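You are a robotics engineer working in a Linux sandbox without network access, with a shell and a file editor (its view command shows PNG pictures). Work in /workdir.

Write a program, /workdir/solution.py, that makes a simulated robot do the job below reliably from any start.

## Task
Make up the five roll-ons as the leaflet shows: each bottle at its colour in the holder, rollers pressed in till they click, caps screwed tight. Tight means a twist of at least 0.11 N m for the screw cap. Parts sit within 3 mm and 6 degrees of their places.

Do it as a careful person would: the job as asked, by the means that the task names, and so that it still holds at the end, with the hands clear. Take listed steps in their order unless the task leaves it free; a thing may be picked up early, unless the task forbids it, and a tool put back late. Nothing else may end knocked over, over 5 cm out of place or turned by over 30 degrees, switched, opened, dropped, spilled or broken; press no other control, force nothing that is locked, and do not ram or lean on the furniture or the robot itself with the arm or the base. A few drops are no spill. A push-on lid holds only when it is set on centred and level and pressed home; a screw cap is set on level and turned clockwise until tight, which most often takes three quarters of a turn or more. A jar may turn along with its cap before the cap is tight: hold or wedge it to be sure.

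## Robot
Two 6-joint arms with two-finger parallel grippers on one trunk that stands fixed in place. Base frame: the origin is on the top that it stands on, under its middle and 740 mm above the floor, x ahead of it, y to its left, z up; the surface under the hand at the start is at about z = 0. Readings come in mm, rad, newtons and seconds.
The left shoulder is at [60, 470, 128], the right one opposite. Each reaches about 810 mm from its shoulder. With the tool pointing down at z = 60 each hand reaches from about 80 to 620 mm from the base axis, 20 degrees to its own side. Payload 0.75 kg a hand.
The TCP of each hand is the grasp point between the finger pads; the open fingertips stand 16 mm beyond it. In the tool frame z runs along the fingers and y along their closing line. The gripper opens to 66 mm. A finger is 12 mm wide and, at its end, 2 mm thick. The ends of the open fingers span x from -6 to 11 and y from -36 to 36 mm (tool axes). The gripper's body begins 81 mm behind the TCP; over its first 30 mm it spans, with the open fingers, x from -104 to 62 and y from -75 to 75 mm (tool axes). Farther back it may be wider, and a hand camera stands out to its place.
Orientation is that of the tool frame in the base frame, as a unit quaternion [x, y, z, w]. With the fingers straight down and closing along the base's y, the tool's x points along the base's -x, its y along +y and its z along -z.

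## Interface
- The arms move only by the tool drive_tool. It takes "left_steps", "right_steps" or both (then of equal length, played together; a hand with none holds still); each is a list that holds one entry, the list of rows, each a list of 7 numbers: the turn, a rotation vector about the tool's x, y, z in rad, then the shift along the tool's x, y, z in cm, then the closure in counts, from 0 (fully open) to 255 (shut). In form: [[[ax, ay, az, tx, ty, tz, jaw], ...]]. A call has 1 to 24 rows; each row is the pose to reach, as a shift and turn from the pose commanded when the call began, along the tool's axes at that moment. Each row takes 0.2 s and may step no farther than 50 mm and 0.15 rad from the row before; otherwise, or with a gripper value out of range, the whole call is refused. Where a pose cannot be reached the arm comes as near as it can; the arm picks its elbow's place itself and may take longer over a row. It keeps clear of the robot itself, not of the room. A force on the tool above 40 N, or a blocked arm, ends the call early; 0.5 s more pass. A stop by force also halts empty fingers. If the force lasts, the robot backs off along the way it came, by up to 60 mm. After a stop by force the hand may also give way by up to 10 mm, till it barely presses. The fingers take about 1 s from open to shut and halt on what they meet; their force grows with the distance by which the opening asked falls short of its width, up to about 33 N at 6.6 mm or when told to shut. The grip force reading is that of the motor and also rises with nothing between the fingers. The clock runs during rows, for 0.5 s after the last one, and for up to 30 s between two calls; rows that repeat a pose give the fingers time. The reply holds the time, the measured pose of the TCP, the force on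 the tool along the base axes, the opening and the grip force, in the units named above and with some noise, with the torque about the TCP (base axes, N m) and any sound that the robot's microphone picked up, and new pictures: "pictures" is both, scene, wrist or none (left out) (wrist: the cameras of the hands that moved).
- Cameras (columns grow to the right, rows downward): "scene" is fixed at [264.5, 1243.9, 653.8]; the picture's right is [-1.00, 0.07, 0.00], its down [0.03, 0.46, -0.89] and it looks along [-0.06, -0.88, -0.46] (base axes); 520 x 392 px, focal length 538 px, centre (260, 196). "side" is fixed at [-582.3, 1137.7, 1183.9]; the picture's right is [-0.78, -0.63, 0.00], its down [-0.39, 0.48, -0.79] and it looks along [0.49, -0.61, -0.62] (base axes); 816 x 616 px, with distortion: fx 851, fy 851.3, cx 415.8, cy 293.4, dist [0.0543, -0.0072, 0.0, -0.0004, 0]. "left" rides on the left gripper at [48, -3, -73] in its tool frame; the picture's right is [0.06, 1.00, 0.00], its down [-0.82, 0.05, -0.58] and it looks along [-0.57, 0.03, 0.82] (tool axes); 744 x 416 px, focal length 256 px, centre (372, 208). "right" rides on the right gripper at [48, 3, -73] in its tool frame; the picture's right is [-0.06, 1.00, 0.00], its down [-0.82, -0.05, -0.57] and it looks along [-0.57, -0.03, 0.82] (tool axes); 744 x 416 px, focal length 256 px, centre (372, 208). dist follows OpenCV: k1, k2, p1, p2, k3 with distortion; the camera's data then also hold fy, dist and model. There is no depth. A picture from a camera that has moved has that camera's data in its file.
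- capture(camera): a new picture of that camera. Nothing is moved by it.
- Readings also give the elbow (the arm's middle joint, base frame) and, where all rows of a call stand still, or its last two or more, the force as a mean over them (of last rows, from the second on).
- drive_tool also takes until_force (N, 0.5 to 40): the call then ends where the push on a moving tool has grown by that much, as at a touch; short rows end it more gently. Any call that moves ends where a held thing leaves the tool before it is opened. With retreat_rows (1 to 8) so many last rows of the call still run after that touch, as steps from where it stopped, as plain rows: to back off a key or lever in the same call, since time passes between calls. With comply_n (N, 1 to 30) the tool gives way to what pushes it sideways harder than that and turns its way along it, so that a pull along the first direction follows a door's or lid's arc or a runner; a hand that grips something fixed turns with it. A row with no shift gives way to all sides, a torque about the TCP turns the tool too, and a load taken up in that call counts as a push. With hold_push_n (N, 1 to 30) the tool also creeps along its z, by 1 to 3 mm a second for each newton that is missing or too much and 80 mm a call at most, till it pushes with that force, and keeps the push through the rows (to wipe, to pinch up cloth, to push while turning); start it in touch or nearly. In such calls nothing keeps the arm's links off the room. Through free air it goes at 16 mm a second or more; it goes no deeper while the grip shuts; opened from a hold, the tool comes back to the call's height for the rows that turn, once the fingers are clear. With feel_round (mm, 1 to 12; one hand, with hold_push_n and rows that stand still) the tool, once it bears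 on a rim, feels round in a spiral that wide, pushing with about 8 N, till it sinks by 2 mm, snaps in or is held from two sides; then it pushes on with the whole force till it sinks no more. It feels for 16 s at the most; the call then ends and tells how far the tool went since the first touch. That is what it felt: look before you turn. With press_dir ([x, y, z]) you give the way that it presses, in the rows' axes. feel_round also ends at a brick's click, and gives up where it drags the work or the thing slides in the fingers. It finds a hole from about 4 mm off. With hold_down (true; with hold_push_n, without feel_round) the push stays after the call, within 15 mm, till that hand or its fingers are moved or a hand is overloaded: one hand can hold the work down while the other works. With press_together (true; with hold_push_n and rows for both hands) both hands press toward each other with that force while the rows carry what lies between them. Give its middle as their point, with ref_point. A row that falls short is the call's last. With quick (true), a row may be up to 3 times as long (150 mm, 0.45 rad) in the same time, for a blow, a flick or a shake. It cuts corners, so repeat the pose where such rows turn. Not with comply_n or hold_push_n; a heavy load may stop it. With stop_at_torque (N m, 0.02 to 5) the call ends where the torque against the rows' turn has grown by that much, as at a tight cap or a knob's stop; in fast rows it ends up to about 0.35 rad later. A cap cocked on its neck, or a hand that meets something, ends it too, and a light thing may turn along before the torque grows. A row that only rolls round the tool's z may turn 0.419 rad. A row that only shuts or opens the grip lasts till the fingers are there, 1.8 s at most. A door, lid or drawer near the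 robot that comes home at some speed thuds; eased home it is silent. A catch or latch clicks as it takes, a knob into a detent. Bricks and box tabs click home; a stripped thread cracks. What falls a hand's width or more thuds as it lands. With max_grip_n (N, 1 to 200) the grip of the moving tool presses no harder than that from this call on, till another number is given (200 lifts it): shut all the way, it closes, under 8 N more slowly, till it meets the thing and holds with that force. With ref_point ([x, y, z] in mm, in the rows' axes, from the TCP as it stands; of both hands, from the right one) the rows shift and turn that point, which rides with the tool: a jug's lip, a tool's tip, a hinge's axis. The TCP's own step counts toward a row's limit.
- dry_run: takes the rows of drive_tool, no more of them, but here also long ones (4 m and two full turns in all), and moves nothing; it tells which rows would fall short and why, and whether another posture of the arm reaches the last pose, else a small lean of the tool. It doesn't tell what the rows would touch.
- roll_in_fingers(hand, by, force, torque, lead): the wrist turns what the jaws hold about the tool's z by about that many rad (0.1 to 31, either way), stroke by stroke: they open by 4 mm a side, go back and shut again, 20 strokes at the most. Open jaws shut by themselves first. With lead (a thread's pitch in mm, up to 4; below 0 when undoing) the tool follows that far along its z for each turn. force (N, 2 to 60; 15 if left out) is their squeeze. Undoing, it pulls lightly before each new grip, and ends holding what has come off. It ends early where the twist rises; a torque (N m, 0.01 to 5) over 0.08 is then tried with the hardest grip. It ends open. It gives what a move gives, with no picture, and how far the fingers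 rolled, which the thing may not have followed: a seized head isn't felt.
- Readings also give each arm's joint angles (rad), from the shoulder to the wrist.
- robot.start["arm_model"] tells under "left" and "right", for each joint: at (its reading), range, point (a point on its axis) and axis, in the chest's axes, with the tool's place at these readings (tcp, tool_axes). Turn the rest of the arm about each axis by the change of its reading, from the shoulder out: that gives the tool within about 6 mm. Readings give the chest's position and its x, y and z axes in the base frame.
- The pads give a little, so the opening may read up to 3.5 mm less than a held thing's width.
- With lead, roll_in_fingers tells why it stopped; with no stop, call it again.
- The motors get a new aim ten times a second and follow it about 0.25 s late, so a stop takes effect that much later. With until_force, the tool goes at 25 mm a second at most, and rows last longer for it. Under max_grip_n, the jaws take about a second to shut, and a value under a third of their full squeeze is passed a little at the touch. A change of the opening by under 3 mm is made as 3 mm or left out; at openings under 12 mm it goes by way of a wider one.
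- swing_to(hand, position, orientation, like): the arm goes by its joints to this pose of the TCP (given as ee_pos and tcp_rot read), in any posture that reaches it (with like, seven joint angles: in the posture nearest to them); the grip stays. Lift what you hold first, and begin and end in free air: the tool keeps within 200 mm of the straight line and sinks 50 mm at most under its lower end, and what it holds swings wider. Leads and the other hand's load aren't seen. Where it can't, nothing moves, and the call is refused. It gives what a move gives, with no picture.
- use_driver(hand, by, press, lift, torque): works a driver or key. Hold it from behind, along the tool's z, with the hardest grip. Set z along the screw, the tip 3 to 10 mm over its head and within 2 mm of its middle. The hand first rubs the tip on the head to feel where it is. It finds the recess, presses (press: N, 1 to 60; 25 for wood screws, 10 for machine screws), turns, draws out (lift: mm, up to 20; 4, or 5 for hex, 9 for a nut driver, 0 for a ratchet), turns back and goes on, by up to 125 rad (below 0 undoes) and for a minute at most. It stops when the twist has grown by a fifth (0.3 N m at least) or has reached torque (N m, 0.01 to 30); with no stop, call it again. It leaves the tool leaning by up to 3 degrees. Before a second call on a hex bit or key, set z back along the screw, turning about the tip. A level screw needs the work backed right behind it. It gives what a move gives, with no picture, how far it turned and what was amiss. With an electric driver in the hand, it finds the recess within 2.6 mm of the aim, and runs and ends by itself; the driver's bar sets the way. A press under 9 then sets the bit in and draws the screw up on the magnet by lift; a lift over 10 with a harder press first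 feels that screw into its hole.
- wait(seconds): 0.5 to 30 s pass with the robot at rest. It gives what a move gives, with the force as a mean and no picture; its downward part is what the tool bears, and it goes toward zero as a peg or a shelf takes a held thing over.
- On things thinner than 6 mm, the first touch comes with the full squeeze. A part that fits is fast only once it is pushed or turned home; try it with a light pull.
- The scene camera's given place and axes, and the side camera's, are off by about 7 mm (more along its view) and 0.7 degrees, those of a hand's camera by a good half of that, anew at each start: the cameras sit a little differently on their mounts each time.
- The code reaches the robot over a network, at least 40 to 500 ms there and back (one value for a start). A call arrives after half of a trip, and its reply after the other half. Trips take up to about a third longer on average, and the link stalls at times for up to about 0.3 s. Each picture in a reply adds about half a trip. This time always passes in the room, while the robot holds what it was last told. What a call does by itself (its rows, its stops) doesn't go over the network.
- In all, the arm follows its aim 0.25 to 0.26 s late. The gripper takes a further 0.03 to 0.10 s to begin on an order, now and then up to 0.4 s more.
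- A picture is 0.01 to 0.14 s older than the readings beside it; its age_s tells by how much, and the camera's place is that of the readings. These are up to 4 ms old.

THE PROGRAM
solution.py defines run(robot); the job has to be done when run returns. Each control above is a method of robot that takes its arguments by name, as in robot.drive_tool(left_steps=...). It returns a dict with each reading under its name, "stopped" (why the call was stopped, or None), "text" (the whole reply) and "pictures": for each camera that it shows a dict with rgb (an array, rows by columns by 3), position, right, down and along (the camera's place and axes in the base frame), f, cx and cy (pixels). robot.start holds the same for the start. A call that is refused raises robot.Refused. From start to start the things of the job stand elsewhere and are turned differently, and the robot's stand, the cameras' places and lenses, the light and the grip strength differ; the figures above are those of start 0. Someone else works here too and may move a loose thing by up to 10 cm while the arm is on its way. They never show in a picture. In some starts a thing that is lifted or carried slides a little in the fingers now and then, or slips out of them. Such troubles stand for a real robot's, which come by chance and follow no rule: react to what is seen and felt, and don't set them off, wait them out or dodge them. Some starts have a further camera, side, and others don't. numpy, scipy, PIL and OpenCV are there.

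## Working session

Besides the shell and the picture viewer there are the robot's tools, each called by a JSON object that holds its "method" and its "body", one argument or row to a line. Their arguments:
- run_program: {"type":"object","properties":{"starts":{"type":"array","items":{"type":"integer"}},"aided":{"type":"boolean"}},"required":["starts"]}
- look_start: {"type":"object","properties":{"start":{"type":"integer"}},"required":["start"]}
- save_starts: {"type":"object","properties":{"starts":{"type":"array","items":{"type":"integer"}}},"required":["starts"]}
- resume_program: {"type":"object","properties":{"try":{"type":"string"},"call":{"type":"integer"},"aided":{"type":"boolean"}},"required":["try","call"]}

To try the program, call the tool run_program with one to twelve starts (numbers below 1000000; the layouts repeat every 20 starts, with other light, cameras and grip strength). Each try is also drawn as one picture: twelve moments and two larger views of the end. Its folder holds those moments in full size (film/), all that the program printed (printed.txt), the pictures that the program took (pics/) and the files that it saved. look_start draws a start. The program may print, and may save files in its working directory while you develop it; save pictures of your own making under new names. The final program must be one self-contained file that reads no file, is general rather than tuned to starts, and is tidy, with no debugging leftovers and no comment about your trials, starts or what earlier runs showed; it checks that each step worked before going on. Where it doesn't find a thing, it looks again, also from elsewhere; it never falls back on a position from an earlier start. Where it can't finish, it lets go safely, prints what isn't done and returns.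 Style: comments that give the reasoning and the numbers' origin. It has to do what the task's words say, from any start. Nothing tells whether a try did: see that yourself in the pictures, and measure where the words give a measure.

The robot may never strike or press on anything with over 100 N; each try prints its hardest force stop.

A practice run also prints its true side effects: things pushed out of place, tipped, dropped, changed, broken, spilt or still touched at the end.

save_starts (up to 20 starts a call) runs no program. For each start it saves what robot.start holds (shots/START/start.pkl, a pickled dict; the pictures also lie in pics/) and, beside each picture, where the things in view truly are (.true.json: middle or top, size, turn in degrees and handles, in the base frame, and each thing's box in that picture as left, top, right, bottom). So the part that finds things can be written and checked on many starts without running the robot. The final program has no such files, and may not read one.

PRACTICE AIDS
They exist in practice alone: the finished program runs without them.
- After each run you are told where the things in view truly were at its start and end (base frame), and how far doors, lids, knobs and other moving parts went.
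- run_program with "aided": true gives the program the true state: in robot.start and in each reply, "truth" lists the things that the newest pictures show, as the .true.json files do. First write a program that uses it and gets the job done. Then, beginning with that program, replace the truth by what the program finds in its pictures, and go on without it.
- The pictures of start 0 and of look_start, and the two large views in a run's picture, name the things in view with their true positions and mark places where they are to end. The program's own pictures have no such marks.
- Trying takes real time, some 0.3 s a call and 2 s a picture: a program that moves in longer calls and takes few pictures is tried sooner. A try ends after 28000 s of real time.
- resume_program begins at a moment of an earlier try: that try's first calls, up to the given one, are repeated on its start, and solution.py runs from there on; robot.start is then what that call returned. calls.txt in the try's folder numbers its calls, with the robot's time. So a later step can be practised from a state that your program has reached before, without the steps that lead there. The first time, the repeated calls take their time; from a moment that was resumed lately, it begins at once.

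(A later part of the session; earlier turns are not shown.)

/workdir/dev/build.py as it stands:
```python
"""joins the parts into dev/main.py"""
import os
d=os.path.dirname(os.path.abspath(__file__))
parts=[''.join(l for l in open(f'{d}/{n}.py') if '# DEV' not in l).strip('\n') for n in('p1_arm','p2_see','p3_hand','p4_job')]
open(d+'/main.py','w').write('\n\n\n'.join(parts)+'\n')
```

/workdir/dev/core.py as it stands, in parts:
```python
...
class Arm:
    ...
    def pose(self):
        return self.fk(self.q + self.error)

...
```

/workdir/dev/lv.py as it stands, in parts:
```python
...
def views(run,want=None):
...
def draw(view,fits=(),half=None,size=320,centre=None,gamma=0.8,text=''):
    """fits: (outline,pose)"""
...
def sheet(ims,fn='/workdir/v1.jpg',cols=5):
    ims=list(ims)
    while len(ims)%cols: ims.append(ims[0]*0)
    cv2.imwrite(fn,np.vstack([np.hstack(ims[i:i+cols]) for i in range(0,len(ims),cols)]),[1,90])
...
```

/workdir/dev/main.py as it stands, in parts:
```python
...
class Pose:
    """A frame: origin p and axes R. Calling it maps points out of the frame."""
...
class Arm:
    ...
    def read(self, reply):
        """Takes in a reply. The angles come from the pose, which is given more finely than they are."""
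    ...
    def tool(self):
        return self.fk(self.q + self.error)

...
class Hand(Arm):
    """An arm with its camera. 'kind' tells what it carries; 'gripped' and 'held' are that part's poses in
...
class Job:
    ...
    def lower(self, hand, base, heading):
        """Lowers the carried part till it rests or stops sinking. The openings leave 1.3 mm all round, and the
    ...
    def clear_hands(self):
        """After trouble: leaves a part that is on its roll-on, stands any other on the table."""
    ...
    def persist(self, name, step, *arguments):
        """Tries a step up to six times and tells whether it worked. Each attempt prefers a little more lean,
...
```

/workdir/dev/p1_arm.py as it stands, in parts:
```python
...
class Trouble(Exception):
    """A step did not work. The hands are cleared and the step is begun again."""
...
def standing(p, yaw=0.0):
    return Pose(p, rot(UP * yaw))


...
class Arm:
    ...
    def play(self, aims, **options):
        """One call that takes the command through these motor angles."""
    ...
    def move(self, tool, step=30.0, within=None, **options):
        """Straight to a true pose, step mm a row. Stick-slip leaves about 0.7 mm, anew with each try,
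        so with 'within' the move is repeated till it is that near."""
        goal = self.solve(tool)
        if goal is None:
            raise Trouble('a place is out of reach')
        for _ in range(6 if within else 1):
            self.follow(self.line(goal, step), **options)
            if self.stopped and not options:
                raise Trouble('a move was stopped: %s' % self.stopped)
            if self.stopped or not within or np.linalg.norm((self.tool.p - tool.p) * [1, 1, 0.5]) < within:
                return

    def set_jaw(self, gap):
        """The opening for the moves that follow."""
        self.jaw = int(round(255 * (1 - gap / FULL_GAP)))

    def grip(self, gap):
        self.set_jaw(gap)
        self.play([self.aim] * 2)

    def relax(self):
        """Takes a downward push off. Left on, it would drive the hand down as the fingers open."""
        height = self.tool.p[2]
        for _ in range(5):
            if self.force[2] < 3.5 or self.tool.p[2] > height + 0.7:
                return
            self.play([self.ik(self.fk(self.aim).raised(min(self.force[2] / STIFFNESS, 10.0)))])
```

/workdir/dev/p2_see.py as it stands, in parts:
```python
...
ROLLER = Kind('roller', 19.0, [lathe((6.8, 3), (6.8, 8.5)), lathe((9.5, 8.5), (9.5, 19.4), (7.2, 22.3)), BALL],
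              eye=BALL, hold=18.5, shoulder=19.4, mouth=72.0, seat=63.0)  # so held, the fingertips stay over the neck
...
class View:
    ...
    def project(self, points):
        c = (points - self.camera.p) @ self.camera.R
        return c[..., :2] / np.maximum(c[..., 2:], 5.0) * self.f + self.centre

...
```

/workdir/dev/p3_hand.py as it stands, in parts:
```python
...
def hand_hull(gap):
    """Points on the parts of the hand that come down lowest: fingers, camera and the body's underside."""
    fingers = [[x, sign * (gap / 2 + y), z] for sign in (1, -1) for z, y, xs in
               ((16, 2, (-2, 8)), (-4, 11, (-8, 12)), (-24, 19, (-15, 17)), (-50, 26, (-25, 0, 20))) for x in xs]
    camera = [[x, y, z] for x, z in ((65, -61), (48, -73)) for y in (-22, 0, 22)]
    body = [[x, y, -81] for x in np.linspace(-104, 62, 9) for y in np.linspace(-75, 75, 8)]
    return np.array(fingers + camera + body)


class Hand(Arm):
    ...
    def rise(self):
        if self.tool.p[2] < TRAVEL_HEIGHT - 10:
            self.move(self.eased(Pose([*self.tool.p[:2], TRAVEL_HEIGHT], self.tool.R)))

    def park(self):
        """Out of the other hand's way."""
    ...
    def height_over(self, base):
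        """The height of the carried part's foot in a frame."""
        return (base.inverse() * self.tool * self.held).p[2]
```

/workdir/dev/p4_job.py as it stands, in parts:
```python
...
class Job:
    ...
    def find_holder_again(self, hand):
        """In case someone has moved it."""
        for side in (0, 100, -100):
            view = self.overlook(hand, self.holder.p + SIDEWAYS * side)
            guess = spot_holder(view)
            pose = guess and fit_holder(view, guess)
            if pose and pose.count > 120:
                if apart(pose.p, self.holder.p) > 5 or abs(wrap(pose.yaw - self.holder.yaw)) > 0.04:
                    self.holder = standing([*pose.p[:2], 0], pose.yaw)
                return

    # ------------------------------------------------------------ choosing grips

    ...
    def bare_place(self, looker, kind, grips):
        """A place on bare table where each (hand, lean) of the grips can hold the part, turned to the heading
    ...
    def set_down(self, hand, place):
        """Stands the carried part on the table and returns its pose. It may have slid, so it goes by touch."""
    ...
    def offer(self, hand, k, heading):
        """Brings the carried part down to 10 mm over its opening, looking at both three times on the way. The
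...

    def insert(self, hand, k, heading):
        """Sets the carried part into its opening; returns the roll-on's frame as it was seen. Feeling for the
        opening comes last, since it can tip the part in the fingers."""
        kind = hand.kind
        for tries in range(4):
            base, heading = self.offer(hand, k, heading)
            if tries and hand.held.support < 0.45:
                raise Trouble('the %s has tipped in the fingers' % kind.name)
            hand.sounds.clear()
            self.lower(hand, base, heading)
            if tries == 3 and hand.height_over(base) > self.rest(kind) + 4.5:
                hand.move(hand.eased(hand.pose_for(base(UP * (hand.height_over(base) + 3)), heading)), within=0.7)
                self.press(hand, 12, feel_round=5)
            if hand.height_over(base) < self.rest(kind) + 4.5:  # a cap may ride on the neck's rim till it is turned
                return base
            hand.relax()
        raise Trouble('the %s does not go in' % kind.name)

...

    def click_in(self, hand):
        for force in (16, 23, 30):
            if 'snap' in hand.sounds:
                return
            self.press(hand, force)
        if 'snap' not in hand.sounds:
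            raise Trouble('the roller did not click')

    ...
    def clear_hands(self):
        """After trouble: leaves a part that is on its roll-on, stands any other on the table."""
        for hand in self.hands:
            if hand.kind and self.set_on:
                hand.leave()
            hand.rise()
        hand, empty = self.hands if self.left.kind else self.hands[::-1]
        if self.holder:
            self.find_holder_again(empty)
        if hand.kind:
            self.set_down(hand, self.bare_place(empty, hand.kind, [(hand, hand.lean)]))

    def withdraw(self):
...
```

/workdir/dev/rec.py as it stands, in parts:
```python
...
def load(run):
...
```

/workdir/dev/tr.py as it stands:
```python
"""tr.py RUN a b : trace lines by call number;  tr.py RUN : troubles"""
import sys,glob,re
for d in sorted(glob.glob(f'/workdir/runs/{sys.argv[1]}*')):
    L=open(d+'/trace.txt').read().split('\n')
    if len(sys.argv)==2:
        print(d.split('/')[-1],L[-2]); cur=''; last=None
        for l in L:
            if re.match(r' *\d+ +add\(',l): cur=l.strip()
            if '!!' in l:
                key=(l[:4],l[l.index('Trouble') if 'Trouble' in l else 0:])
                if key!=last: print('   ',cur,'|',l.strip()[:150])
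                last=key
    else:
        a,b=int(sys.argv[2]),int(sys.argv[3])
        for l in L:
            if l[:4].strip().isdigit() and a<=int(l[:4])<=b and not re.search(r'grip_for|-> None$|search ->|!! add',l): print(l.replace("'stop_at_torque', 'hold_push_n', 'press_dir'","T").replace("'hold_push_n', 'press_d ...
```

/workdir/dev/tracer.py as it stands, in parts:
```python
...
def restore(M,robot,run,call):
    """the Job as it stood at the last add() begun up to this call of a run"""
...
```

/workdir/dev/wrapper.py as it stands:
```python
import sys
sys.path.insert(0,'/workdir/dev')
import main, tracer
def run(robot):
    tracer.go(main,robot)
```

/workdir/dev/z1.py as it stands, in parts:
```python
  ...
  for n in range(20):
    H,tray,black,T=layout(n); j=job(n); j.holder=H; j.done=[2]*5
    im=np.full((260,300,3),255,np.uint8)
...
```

```bash
cd /workdir/dev; cat > k5.py <<'E'
import pickle,numpy as np
np.set_printoptions(precision=1,suppress=True,linewidth=220)
D=pickle.load(open('low2.pkl','rb'))
for kind in('bottle','roller','cap'):
    G=[d for d in D if d[2]==kind]
    print(kind,len(G),'end z',np.percentile([d[5][2] for d in G if d[4]],[0,5,50,95,100]),'end Fz',np.percentile([d[7][-1,2] for d in G if d[4]],[0,5,50,95,100]),
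      'lateral',np.percentile([np.hypot(*d[5][:2]) for d in G if d[4]],[50,90,99,100]))
    rest={'bottle':0,'roller':64.5,'cap':67.4}[kind]
    # largest Fz while still >3 above rest in good runs
    mx=[(max([f for z,f in zip(d[6],d[7][:,2]) if z>rest+3] or [0]),d) for d in G if d[4]]
    print('   max Fz on the way',np.percentile([m[0] for m in mx],[50,90,97,100]))
    for m,d in sorted(mx,key=lambda x:-x[0])[:5]+[(0,d) for d in G if not d[4]]:
        print('   ',d[0][-3:],d[1],d[3],d[4],d[5],'\n        z',d[6][-12:],'\n        F',d[7][-12:,2])
E
python k5.py
```

```text
bottle 117 end z [-3.2 -1.9 -0.8  0.4  2.9] end Fz [ 0.6  1.2  5.6 12.1 25.3] lateral [0.6 1.2 1.4 2.2]
   max Fz on the way [ 2.2  3.1  3.5 10.8]
    107 172 3 True [-0.5  0.2 -1.5] 
        z [34.9 27.2 22.7 22.  21.4 11.7  5.1  1.2 -1.5] 
        F [ 1.1  0.8  6.2  9.9 10.8  1.6  3.   2.8  9. ]
    118 109 1 True [ 0.6  0.1 -0.7] 
        z [29.5 22.3 17.2 13.   7.9  3.  -0.7] 
        F [0.2 4.2 1.3 0.6 0.5 1.1 1.9]
    125 196 2 True [-0.1  0.1 -1.9] 
        z [31.8 26.  21.2 17.  13.2  9.3  5.4  0.8 -1.9] 
        F [ 0.   2.2  4.   1.6  2.2  2.2  2.1  1.9 10.4]
    135 56 0 True [ 1.  -0.3 -0.4] 
        z [33.3 26.6 21.9 17.2 13.1  7.1  1.2 -0.4] 
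        F [0.1 1.4 2.7 2.  3.6 2.5 2.8 9.8]
    124 151 3 True [ 0.5  0.2 -1.4] 
        z [34.  29.  25.4 21.5 17.4 13.9 10.   5.9  3.2  0.8 -1.4] 
        F [0.9 0.1 1.4 3.4 2.1 2.  2.9 2.3 2.2 1.7 6. ]
    125 90 1 False [-0.7  3.  20.1] 
        z [32.4 27.6 21.8 21.1 20.4 20.4 20.1] 
        F [ 1.1  0.4  0.4  7.9 10.1 12.8 14.2]
    125 105 1 False [ 0.3  3.1 22.3] 
        z [33.7 30.1 27.2 24.2 23.4 22.8 22.5 22.3] 
        F [ 1.4  1.2  1.9  1.6  5.   8.6 10.2 13.1]
roller 119 end z [61.7 62.4 64.  65.  68.5] end Fz [-1.1  0.8  3.5 11.8 20.7] lateral [0.8 1.5 2.4 2.9]
   max Fz on the way [ 2.2  3.1  5.5 22.3]
    115 473 4 True [-1.2 -2.1 63.9] 
        z [79.4 74.1 72.8 72.5 72.6 70.  63.9] 
        F [-0.2  1.4 13.2 15.2 22.3  5.4 11.1]
    115 430 4 True [-2.3  1.8 63.4] 
        z [77.9 71.3 70.7 70.  63.4] 
        F [ 2.5  2.4 15.6 16.9  4.5]
    122 365 2 True [-0.2 -0.6 68.5] 
        z [80.  76.8 70.8 69.1 68.8 68.8 68.5] 
        F [ 0.3  0.7 -0.9 10.3 11.9 10.9 13.7]
    133 314 2 True [-1.   1.4 62. ] 
        z [82.  77.  78.9 76.6 77.4 77.7 74.1 69.8 70.1 70.6 66.1 62. ] 
        F [ 0.9 -2.4  0.8 -1.7 -1.1 -1.5 -1.6  5.6  6.2  1.8 -0.4  3.7]
    129 531 4 True [ 0.  -1.  64.8] 
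        z [82.8 80.  76.7 72.1 72.1 72.2 72.2 70.7 66.1 64.8] 
        F [1.  0.4 1.9 4.3 3.1 0.3 2.3 1.6 1.  9.8]
    122 351 2 False [-1.1 -1.2 70.4] 
        z [79.8 76.4 72.1 71.8 71.4 70.5 70.4] 
        F [ 3.   1.2  2.4  7.6 11.2 12.4 12.4]
    122 486 2 False [-1.7  2.2 87.4] 
        z [89.6 88.1 88.1 87.7 87.4] 
        F [17.9 14.9 18.7 20.2 21.1]
    122 499 2 False [-0.9  1.  87.8] 
        z [89.2 88.9 88.5 88.2 87.8] 
        F [11.  12.8 13.7 16.4 18.9]
    122 512 2 False [-1.2  1.  87.7] 
        z [89.1 89.  88.6 88.2 87.7] 
        F [10.6 10.4 12.8 17.8 17.9]
    122 525 2 False [-1.3 -0.1 89.5] 
        z [89.9 90.1 89.9 89.7 89.5] 
        F [15.2 15.3 19.1 20.1 23.1]
    129 513 4 False [ 0.5  0.3 72. ] 
        z [81.6 78.9 76.8 76.7 77.5 76.6 73.8 72.4 72.4 72.7 72. ] 
        F [ 1.9  1.1  0.9  0.8 -0.9  0.4  1.   8.2  5.6  9.8 11.2]
cap 105 end z [65.2 65.6 66.6 67.8 69.1] end Fz [-0.5  0.1  2.7  9.1 13.2] lateral [0.7 1.4 1.9 2.2]
   max Fz on the way [2.4 3.  3.4 4.2]
    119 559 0 True [-0.4 -1.4 66.9] 
        z [97.1 91.8 85.7 80.3 74.3 70.5 66.9] 
        F [1.9 2.4 1.6 1.9 2.6 4.2 6.3]
    100 1073 4 True [ 0.1 -1.6 69.1] 
        z [93.8 89.7 86.6 84.4 80.6 76.7 73.6 70.  69.7 69.6 69.2 69.1] 
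        F [ 2.4  1.2  1.7  1.8  2.   1.6  3.6  1.5  5.5  6.8 12.2 13.2]
    117 740 2 True [-0.3  0.4 65.6] 
        z [99.4 94.9 90.4 85.2 82.4 77.8 72.  69.6 68.6 65.6] 
        F [3.5 1.4 2.4 1.5 1.7 1.2 1.1 1.1 0.5 6.1]
    119 655 1 True [-0.2 -0.5 66.6] 
        z [99.1 96.4 93.1 89.5 86.4 82.9 80.2 75.8 71.5 66.6] 
        F [2.  2.1 1.9 3.4 2.1 1.6 2.6 1.2 2.3 1.3]
    121 604 0 True [-0.2 -0.9 66.6] 
        z [97.1 91.8 86.1 80.4 76.  70.2 66.6] 
        F [2.3 1.8 1.8 2.1 3.2 1.3 1.5]
```

```bash
cd /workdir/dev; python tr.py 033_start122 326 396 175; cat > k6.py <<'E'
from lv import *
run='033_start122'; V=views(run,set(range(336,416)))
ims=[]
for n,v in V.items():
    c=v.project(v.tool(np.array([0,0,22.])))
    ims.append(draw(v,[(v.kind.edges,v.tool*v.held)] if v.kind else [],half=75,size=300,centre=c,text=str(n)))
sheet(ims,cols=5)
E
python k6.py
```

```text
 326   see_held(R) -> <212.0 2.4 26.5 y90> held<-0.5 -0.0 30.2 y-180 s0.76 n50>
 327      ~ ['until_force'] <211.0 1.7 29.8 y-90> F[0.  1.4 2.1] gap17.4 stopped in row 7 (right hand): the force on the tool changed by as much as was asked; the comma ['snap
 328   let_go(R) -> <211.3 1.8 29.7 y-90> F[0.7 2.5 0.5] gap32.5  ['snap']
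 329  set_down -> <211.1 2.4 -0.0 y90>
 329  take(L,roller,2,<211.1 2.4 -0.0 y90>,-0.00)
 335   spot(roller) -> [<210.2 1.7 1.2 y-0 s0.72 n49>]
 335   grab(L,roller,<210.2 1.7 1.2 y-0 s0.72 n49>,-0.00,1.57)
 342    close_on(L,roller,<210.8 1.2 1.0 y0 s0.76 n67>) -> gap 17.4 held <1.3 0.0 28.5 y180>
 342  offer(L,2,3.22)
 346   see_held(L) -> <277.2 108.6 149.1 y-176> held<0.7 0.1 29.5 y-180 s0.69 n43>
 346   see_base(roller,2,<276.4 108.7 8.0 y94>) -> <277.0 108.8 7.3 y95 s0.77 n51>
 348   see_held(L) -> <278.0 108.5 113.9 y-176 t1> held<1.1 0.1 28.8 y-180 s0.66 n40>
 348   see_base(roller,2,<277.0 108.8 7.3 y95 s0.77 n51>) -> <276.6 108.9 7.2 y95 s1.00 n63>
 350   see_held(L) -> <276.8 109.7 93.5 y-176> held<0.8 0.1 29.1 y-180 s0.77 n47>
 350   see_base(roller,2,<276.6 108.9 7.2 y95 s1.00 n63>) -> <275.9 108.8 8.2 y95 s1.00 n52>
 351  offer -> [<275.9 108.8 8.2 y95 s1.00 n52> 3.22]
 357  lower(L,<275.9 108.8 8.2 y95 s1.00 n52>,3.22) -> False foot [-1.1 -1.2 70.4] <276.2 108.0 107.6 y4> F[ 0.  -1.9 12.4] gap17.4  
 358  offer(L,2,3.22)
 360   see_held(L) -> <276.8 112.9 134.1 y-176 t2> held<1.5 0.1 28.7 y180 s0.59 n39>
 360   see_base(roller,2,<276.4 108.7 8.0 y94>) -> <276.7 108.3 7.4 y93 s0.82 n60>
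 362   see_held(L) -> <278.5 106.9 112.2 y-176> held<1.4 0.0 28.8 y180 s0.58 n38>
 362   see_base(roller,2,<276.7 108.3 7.4 y93 s0.82 n60>) -> <276.0 107.9 7.5 y93 s0.95 n55>
 364   see_held(L) -> <276.0 107.2 94.0 y-176> held<0.9 0.1 30.6 y-180 s0.50 n30>
 364   see_base(roller,2,<276.0 107.9 7.5 y93 s0.95 n55>) -> <276.3 107.5 8.2 y93 s0.98 n53>
 365  offer -> [<276.3 107.5 8.2 y93 s0.98 n53> 3.22]
 371  lower(L,<276.3 107.5 8.2 y93 s0.98 n53>,3.22) -> True foot [-0.2 -0.6 68.5] <275.7 107.4 107.4 y4> F[-1.2  5.6 13.7] gap17.4  
 372  press(L,16) -> <280.8 106.2 101.8 y4> F[ 1.6  2.9 17.4] gap17.4  
 373  press(L,23) -> <281.6 105.2 101.6 y4> F[ 1.9  2.7 24.5] gap17.4  
 374  press(L,30) -> <282.0 104.5 97.6 y5> F[-1.   7.4 32.5] gap17.4  
 374 clear_hands()
 378  let_go(L) -> <273.5 107.4 96.4 y4> F[-1.9  4.2 -0.3] gap32.5  
 383  find_holder_again(L) -> <282.3 109.2 0.0 y94>
 383 add(roller,2)
 383  grab(L,roller,<276.4 108.7 72.5 y94>,-0.00,3.22,2)
 392   close_on(L,roller,<277.9 108.9 72.4 y94 s0.46 n42>) -> gap 17.6 held <-0.7 0.0 28.4 y180>
 393  press(L,16) -> <280.5 104.6 100.4 y4> F[-2.6  2.4 17.8] gap17.4  
 394  press(L,23) -> <282.0 104.0 100.0 y4> F[-2.7  6.1 24.8] gap17.4  
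 395  press(L,30) -> <283.5 103.5 99.1 y4> F[-3.7  8.8 30.2] gap17.4  
 395 clear_hands()
```

View /workdir/v1.jpg

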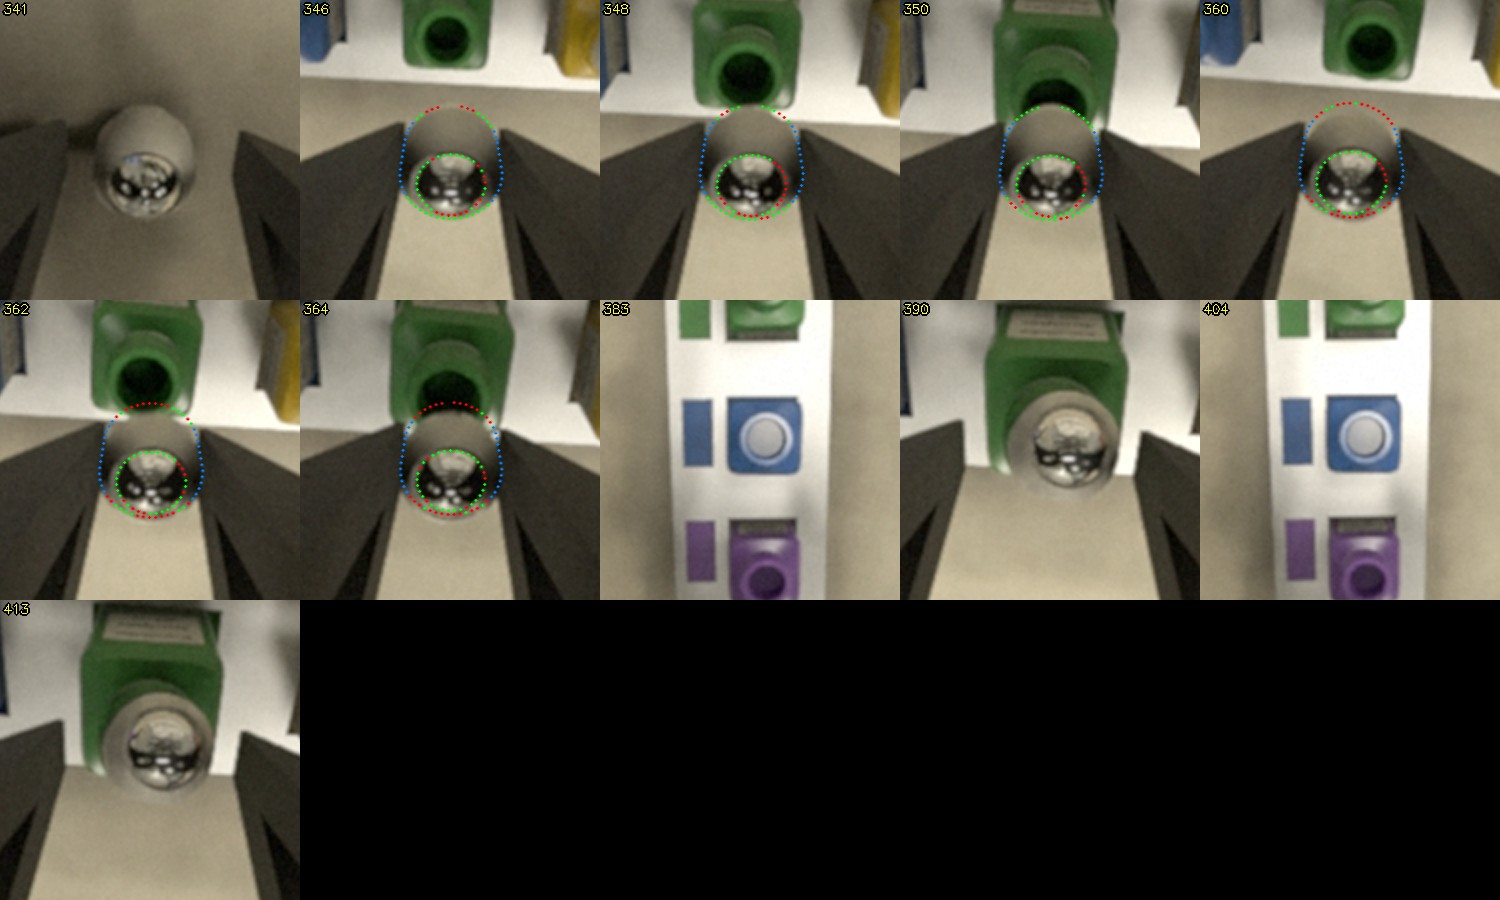

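```bash
cd /workdir/dev; cat > k7.py <<'E'
"""per-step foot positions (program frame, relative to base) in lower()"""
import glob,re,sys,os,numpy as np,pickle,types
from rec import load
from main import *
out=[]
for d in sorted(glob.glob('/workdir/runs/03[23]*')):
    run=os.path.basename(d); L=open(d+'/trace.txt').read().split('\n'); seqs=[]; a=None
    for l in L:
        m=re.match(r' *(\d+) +add\((\w+),(\d)',l)
        if m: kind,k=m.group(2),m.group(3)
        if 'offer ->' in l: a=int(l[:4])
        m=re.match(r' *(\d+) +lower\((\w),<(\S+) (\S+) (\S+) y(\S+?)[ >].*-> (\w+) foot \[(.*?)\]',l)
        if m: seqs.append((a,int(m[1]),m[2],m[7]=='True',np.array(m.groups()[2:5],float),kind,k))
    if not seqs: continue
    LOG=load(run); rb=types.SimpleNamespace(start=dict(LOG[0][2])); H={s:Hand(rb,s) for s in('left','right')}
    n=0; S={}
    for name,kw,r in LOG:
        if name=='note':
            if kw[0]=='state':
                for h,(e,p,R,jaw) in zip(H.values(),kw[2]['hands']): h.error=e
            if kw[0]=='view' and kw[6]: H[kw[2]].held=Pose(*kw[7])
            continue
        if name in('refused','start'): continue
        n+=1
        if name=='drive_tool':
            s='left' if 'left_steps' in kw else 'right'; h=H[s]; h.read(r)
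            if h.held: S[n]=((h.tool*h.held),h.force,h.q)
    for a,b,s,ok,base,kind,k in seqs:
        I=[i for i in range(a,b+1) if i in S]
        out.append((run,a,kind,k,ok,s,np.array([S[i][0].p-base for i in I]),np.array([S[i][1] for i in I]),S[I[-1]][0],S[I[-1]][2]))
pickle.dump([o[:8]+(o[8].R,o[9]) for o in out],open('low3.pkl','wb')); print(len(out))
E
timeout 570 python k7.py; cat > k8.py <<'E'
import pickle,numpy as np
np.set_printoptions(precision=1,suppress=True,linewidth=220)
D=pickle.load(open('low3.pkl','rb'))
for kind,mouth in(('roller',72),('bottle',24),('cap',90)):
    rows=[]
    for run,a,kd,k,ok,s,P,F,R,q in D:
        if kd!=kind or P[-1,2]>85: continue
        lvl=mouth-0.5
        i=np.argmax(P[:,2]<lvl+1.0) if (P[:,2]<lvl+1.0).any() else len(P)-1
        t=np.clip((P[i-1,2]-lvl)/max(P[i-1,2]-P[i,2],1e-3),0,1); c=P[i-1]+t*(P[i]-P[i-1])
        hit=any(f>5 and mouth-4.5<z<mouth+2 for z,f in zip(P[:,2],F[:,2]))
        rows.append((np.hypot(*c[:2]),hit,run[-3:],a,s,c,np.hypot(*P[i-1,:2]),P[i-1,2]))
    e=np.array([r[0] for r in rows]); print(kind,len(rows),np.percentile(e,[25,50,75,90,97,100]),'before',np.percentile([r[6] for r in rows],[25,50,75,90,97,100]))
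    for r in sorted(rows,key=lambda r:-r[0]):
        if r[1] or r[0]>1.6: print('   %.2f'%r[0],*r[1:6],'%.2f %.1f'%r[6:])
E
python k8.py
```

```text
341
roller 115 [0.5 0.9 1.4 1.9 2.5 3.2] before [0.6 1.  1.5 2.  2.9 4.2]
   3.17 True 115 430 L [-0.3  3.1 71.5] 3.05 78.0
   2.83 False 111 425 L [-0.8  2.7 71.5] 3.31 74.6
   2.69 False 135 272 R [-0.  -2.7 71.5] 0.66 77.9
   2.58 False 124 403 R [-0.8 -2.5 71.5] 2.61 73.3
   2.29 True 129 513 L [ 1.   2.  72.4] 3.01 73.8
   2.27 False 106 327 L [-1.3  1.9 71.5] 2.45 73.8
   2.23 False 114 496 L [-1.6  1.5 71.7] 4.23 78.1
   2.12 False 100 277 L [-0.5  2.1 71.8] 1.56 76.2
   2.01 False 110 269 L [-0.4  2.  71.9] 1.19 76.1
   1.99 False 129 268 L [-0.5  1.9 71.6] 0.68 76.9
   1.92 False 123 479 R [ 0.7 -1.8 71.5] 1.77 74.0
   1.91 False 119 500 R [ 1.7 -0.8 71.5] 1.81 73.0
   1.86 False 133 280 R [-0.5 -1.8 72.3] 1.39 77.8
   1.74 True 133 314 R [ 1.7  0.4 71.5] 1.25 74.2
   1.73 False 115 323 L [ 0.1  1.7 72.4] 1.23 77.6
   1.73 False 114 277 L [-0.7  1.6 71.7] 1.32 75.8
   1.63 False 132 257 L [-0.5  1.6 71.5] 1.83 75.1
   1.40 True 115 473 L [-0.  -1.4 71.5] 2.30 72.9
   1.23 True 122 351 L [-1.1 -0.5 72. ] 0.63 76.4
   0.96 True 122 365 L [-0.6  0.7 71.5] 1.48 76.8
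bottle 117 [0.6 0.9 1.4 1.8 2.3 3.7] before [0.6 0.9 1.4 1.8 2.4 4.8]
   3.70 False 121 59 L [ 2.1 -3.  23.8] 4.76 25.1
   2.79 False 118 109 L [-1.2  2.5 23.5] 1.71 29.5
   2.55 True 107 172 L [-2.3  1.  23.5] 1.56 27.1
   2.35 False 115 142 L [-0.7  2.2 23.7] 2.23 30.1
   2.29 False 129 132 L [-1.7  1.5 23.8] 1.24 30.8
   2.17 True 125 90 L [-1.6  1.5 23.5] 1.54 27.6
   2.16 False 129 203 L [-1.3  1.7 23.5] 0.62 29.6
   2.10 False 115 154 L [-1.4  1.6 23.5] 1.32 26.9
   2.08 False 116 110 L [-0.9  1.9 23.5] 0.95 29.8
   2.02 False 133 107 L [-0.2  2.  23.5] 1.43 28.0
   1.85 False 114 217 L [-0.6  1.7 23.5] 2.45 28.8
   1.83 False 100 107 L [-0.6  1.7 23.5] 1.33 27.4
   1.76 False 115 176 L [-0.5  1.7 23.5] 2.07 25.3
   1.75 False 122 164 L [-1.2  1.3 23.5] 1.91 24.7
   1.75 False 102 51 L [-1.3  1.2 23.5] 1.08 27.2
   1.73 False 124 121 L [-1.1  1.4 23.5] 0.91 29.7
   1.69 False 110 171 L [-0.5  1.6 23.5] 2.23 28.2
   1.65 False 128 73 R [-0.8 -1.5 23.5] 1.88 24.7
   1.62 False 128 218 L [-0.9  1.4 23.5] 0.10 28.4
   0.27 True 125 105 L [-0.1 -0.3 24.1] 0.18 27.2
cap 105 [0.6 1.1 1.6 2.  2.3 2.9] before [0.7 1.  1.5 1.9 2.6 2.8]
   2.90 False 110 763 L [-0.5  2.9 89.5] 2.56 93.0
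   2.36 False 119 756 L [-1.1  2.1 89.5] 2.07 92.9
   2.29 False 102 749 L [-0.6  2.2 89.5] 1.03 94.2
   2.27 False 115 462 R [ 0.5 -2.2 90.3] 0.83 93.5
   2.24 False 107 635 L [ 1.5  1.6 89.7] 1.74 94.0
   2.20 False 106 563 L [-1.6  1.5 89.5] 1.85 92.8
   2.17 False 129 1008 L [ 0.8  2.  89.5] 1.29 91.9
   2.13 False 107 539 L [-1.   1.9 89.5] 2.12 91.0
   2.07 False 129 695 L [-0.5  2.  90. ] 0.97 95.3
   2.06 False 121 604 L [-2.   0.5 89.5] 2.67 91.8
   2.04 False 106 724 R [-1.2 -1.6 89.5] 1.80 92.8
   2.02 False 116 1008 L [-2.   0.4 89.5] 2.64 90.5
   2.00 False 121 1010 L [-0.2  2.  89.5] 1.13 93.6
   1.98 False 116 709 L [ 0.4  1.9 89.5] 1.60 93.6
   1.94 False 117 834 L [-1.9  0.2 89.5] 0.68 93.6
   1.90 False 119 559 L [ 0.   1.9 89.5] 1.67 92.0
   1.85 False 125 731 L [-0.7  1.7 89.5] 1.82 91.2
   1.83 False 114 995 L [ 1.1  1.5 90.1] 1.71 93.5
   1.81 False 115 1083 L [-0.5  1.7 90.3] 2.48 94.5
   1.80 False 107 898 R [-1.2 -1.3 89.5] 1.42 92.2
   1.80 False 106 658 L [-0.8  1.6 89.5] 0.63 94.2
   1.78 False 128 696 L [-0.6  1.7 89.5] 1.67 90.6
   1.72 False 110 669 L [-1.6  0.6 90. ] 1.43 94.1
   1.69 False 133 495 R [ 0.6 -1.6 89.5] 1.19 92.4
   1.60 False 135 470 R [ 0.4 -1.6 89.5] 1.42 91.1
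```

```bash
cd /workdir/dev; python - <<'E'
def sub(fn,old,new):
    s=open(fn).read(); assert s.count(old)==1,(fn,old,s.count(old)); open(fn,'w').write(s.replace(old,new))
sub('p1_arm.py','''            if self.stopped or not within or np.linalg.norm((self.tool.p - tool.p) * [1, 1, 0.5]) < within:
                return
''','''            if self.stopped or not within or np.linalg.norm((self.tool.p - tool.p) * [1, 1, 0.5]) < within:
                return
            if self.force[2] > 10:  # friction alone shows as 3 N in this direction
                self.relax()
                raise Trouble('the hand met something')
''')
sub('p3_hand.py','''fingers, camera and the body's underside."""''','''fingers, their rail, camera and the body's underside."""''')
sub('p3_hand.py','''    camera = [[x, y, z]''','''    rail = [[x, y, -70] for x in (-25, 0, 25) for y in np.linspace(-80, 80, 9)]
    camera = [[x, y, z]''')
sub('p3_hand.py','fingers + camera + body','fingers + rail + camera + body')
sub('p3_hand.py','''TRAVEL_HEIGHT], self.tool.R)))

    def park''','''TRAVEL_HEIGHT], self.tool.R)), within=6)

    def park''')
sub('p4_job.py','''        """In case someone has moved it."""''','''        """In case someone has moved it. Tells whether it was seen; the bottles can hide its patches from one side."""''')
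sub('p4_job.py','''                    self.holder = standing([*pose.p[:2], 0], pose.yaw)
                return
''','''                    self.holder = standing([*pose.p[:2], 0], pose.yaw)
                return True
        return False
''')
sub('p4_job.py','''        if self.holder:
            self.find_holder_again(empty)
        if hand.kind:
            self.set_down(hand, self.bare_place(empty, hand.kind, [(hand, hand.lean)]))
''','''        lost = self.holder and not self.find_holder_again(empty)
        if hand.kind:
            self.set_down(hand, self.bare_place(empty, hand.kind, [(hand, hand.lean)]))
        if lost:
            self.find_holder_again(hand)
''')
s=open('p4_job.py').read()
a=s.index("    def insert(self"); b=s.index("    def click_in")
s=s[:a]+'''    def insert(self, hand, k, heading):
        """Sets the carried part into its opening; returns the roll-on's frame as it was seen. A part that lands
        on the rim can tip in the fingers, so there is no second try from the same grip."""
        base, heading = self.offer(hand, k, heading)
        hand.sounds.clear()
        self.lower(hand, base, heading)
        # A tipped roller stops 4 mm short; a cap may ride on the neck's rim till it is turned.
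        if hand.height_over(base) > self.rest(hand.kind) + (2.5 if hand.kind is ROLLER else 4.5):
            hand.relax()
            raise Trouble('the %s did not go in' % hand.kind.name)
        return base

    @staticmethod
    def press(hand, force):
        hand.play([hand.aim] * 12, hold_push_n=force, press_dir=hand.down)

'''+s[b:]
open('p4_job.py','w').write(s)
E
python build.py; sed -i 's/j.done=\[2\]\*5/j.done=[3,3,3,3,2]/' z1.py; time timeout 560 python z1.py
```

```text
real	0m44.017s
user	0m44.110s
sys	0m0.064s
```

View /workdir/v1.png

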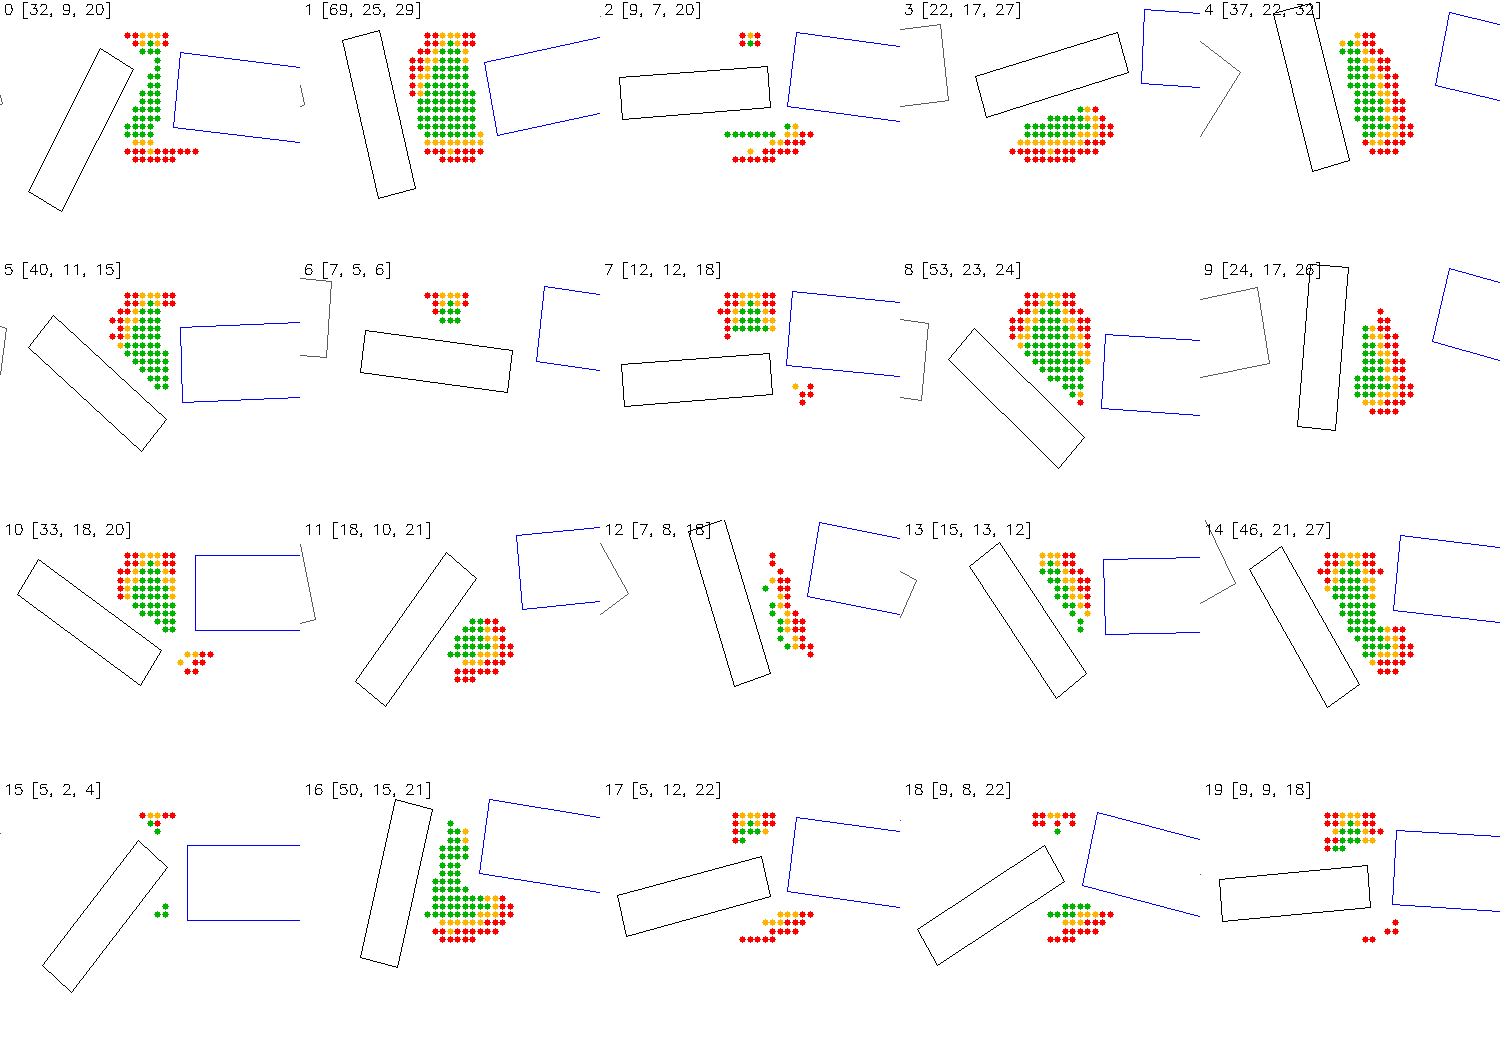

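```bash
cd /workdir/dev; sed -n '355,358p;369,373p' /workdir/runs/033_start122/calls.txt | cut -c1-150; cat > ../solution.py <<'E'
import sys
sys.path.insert(0,'/workdir/dev')
import main as M, tracer, numpy as np
from rec import load
def fn(robot):
    j=tracer.restore(M,robot,'033_start122',357)
    h=j.left; h.kind=M.ROLLER
    v=[k for n,k,r in load('033_start122') if n=='note' and k[0]=='view' and k[1]==346][0]
    h.held=M.Pose(*v[7]); h.gripped=M.Pose([1.3,0,28.5],h.held.R); h.jaw=255; j.right.jaw=0
    h.relax()
    j.clear_hands()
    print(j.persist('green roller',j.add,M.ROLLER,2))
def run(robot):
    tracer.go(M,robot,fn)
E
```

```text
355 581.4 s drive_tool
356 582.5 s drive_tool
357 583.5 s drive_tool
358 584.5 s drive_tool
369 595.2 s drive_tool
370 596.3 s drive_tool
371 597.3 s drive_tool
372 600.5 s drive_tool
373 603.8 s drive_tool
```

{"method": "resume_program", "body": {
  "try": "033_start122",
  "call": 357
}}

```text
start 122: the program ran to its end; ended at 668 s after 48 calls; force stops 0; side effects: none; picture: runs/034_start122/film.png
truly, at the start (base frame, mm): capping holder middle [286.0, 110.0, 16.0], turned 94.0 degrees; red scent bottle middle [402.0, 409.0, 40.0], turned -102.0 degrees; yellow scent bottle middle [415.0, 471.0, 40.0], turned -102.0 degrees; green scent bottle middle [332.0, 391.0, 40.0], turned -102.0 degrees; blue scent bottle middle [388.0, 346.0, 40.0], turned -102.0 degrees; purple scent bottle middle [346.0, 454.0, 40.0], turned -102.0 degrees; ball roller middle [293.0, -112.0, 24.0], turned -97.0 degrees; screw cap middle [354.0, -119.0, 21.0], turned -97.0 degrees; ball roller middle [287.0, -160.0, 24.0], turned -97.0 degrees; screw cap middle [349.0, -167.0, 21.0], turned -97.0 degrees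; ball roller middle [282.0, -207.0, 24.0], turned -97.0 degrees; screw cap middle [343.0, -214.0, 21.0], turned -97.0 degrees; ball roller middle [276.0, -255.0, 24.0], turned -97.0 degrees; screw cap middle [338.0, -262.0, 21.0], turned -97.0 degrees; ball roller middle [271.0, -303.0, 24.0], turned -97.0 degrees; screw cap middle [332.0, -310.0, 21.0], turned -97.0 degrees
truly, at the end (base frame, mm): capping holder middle [286.0, 110.0, 16.0], turned 94.0 degrees; red scent bottle middle [289.0, -7.0, 44.0], turned 6.0 degrees; yellow scent bottle middle [284.0, 52.0, 44.0], turned 5.0 degrees; green scent bottle middle [280.0, 110.0, 44.0], turned 2.0 degrees; blue scent bottle middle [276.0, 168.0, 44.0], turned 3.0 degrees; purple scent bottle middle [272.0, 225.0, 44.0], turned 5.0 degrees; ball roller middle [292.0, -113.0, 24.0], turned -97.0 degrees; screw cap middle [354.0, -120.0, 21.0], turned -97.0 degrees; ball roller middle [286.0, -161.0, 24.0], turned -97.0 degrees; screw cap middle [348.0, -168.0, 21.0], turned -97.0 degrees; ball roller middle [280.0, 110.0, 84.0], turned -36.0 degrees; screw cap middle [342.0, -216.0, 21.0], turned -97.0 degrees; ball roller middle [284.0, 52.0, 84.0], turned -3.0 degrees; screw cap middle [337.0, -263.0, 21.0], turned -97.0 degrees; ball roller middle [289.0, -7.0, 84.0], turned -3.0 degrees; screw cap middle [331.0, -311.0, 21.0], turned -97.0 degrees
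True
```

```bash
cd /workdir/dev; cp wrapper.py ../solution.py; cat /workdir/runs/0{26,27,28,29,30,31,32,33}_*/printed.txt | sed -E 's/^(red|yellow|green|blue|purple) //; s/the (red|yellow|green|blue|purple) place/the X place/' | cut -c1-90 | sort | uniq -c | sort -rn | head -50; grep -l slipped /workdir/runs/0{26,27,28,29,30,31,32,33}_*/printed.txt
```

```text
     40 All five roll-ons are made up.
     14 roller: the roller is no longer there
      9 cap: the X place is not where it was
      6 roller: the roller did not click
      6 cap: the cap is no longer there
      6   File "/workdir/dev/tracer.py", line 29, in w
      6     try: r=fn(*a,**k)
      6            ~~^^^^^^^^
      5 cap: there is no room to turn the cap
      5 cap: there is no bare place for the cap
      4 roller: no roller was found
      3 cap: the cap slipped in the fingers
      3 bottle: the bottle slipped in the fingers
      3 bottle: the bottle is no longer there
      3 TypeError: unsupported operand type(s) for -: 'float' and 'NoneType'
      3 Traceback (most recent call last):
      3   File "solution.py", line 5, in run
      3   File "<frozen runpy>", line 88, in _run_code
      3   File "<frozen runpy>", line 203, in _run_module_as_main
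      3   File "/workdir/dev/tracer.py", line 66, in go
      3   File "/workdir/dev/tracer.py", line 60, in pl
      3   File "/workdir/dev/main.py", line 696, in play
      3   File "/workdir/dev/main.py", line 231, in move
      3   File "/workdir/dev/main.py", line 220, in follow
      3   File "/workdir/dev/main.py", line 193, in play
      3   File "/workdir/dev/main.py", line 169, in read
      3   File "/workdir/dev/main.py", line 1248, in run
      3     ~~~~~~~~~~~~^^^^^^^^^^^^^^^^^
      3     ~~~~~~~~~~~^^^^^^^^^^^^^^^^^^^^^^^^^^^^^^^^^^
      3     ~~~~~~~~~^^^^^^^^^^^^^^^^^^^^^^^^^^^^^^^^^^^
      3     ~~~~~~~~~^^^^^^^^^^^^
      3     ~~~~~~~~~^^^^^^^
      3     while steps and job.persist(steps[0][0], job.add, *steps[0][1:]):
      3     try: play(h,aims,**o)
      3     try: (fn or M.run)(robot)
      3     tracer.go(main,robot)
      3     super().play(aims, **options)
      3     self.read(reply)
      3     self.play(aims[first:first + 22], **options)
      3     self.follow(self.line(goal, step), **options)
      3     self.aim = self.q if self.aim is None else self.q + np.clip(self.aim - self.q, -SLACK,
      3          ~~~~~~~~~~~~~^^^^^^^
      3          ~~~~^^^^^^^^^^^^
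      3                     ~~~~~~~~~~~^^^^^^^^^^^^^^^^^^^^^^^^^^^^^^^^^^^^^
      3                                                                 ~~~~~~~~~^~~~~~~~
      2 roller: there is no bare place for the roller
      2 roller: the roller does not go in
      2 roller: the roller can not be gripped where it stands
/workdir/runs/027_start53/printed.txt
/workdir/runs/031_start58/printed.txt
/workdir/runs/031_start62/printed.txt
/workdir/runs/031_start71/printed.txt
/workdir/runs/032_start114/printed.txt
```

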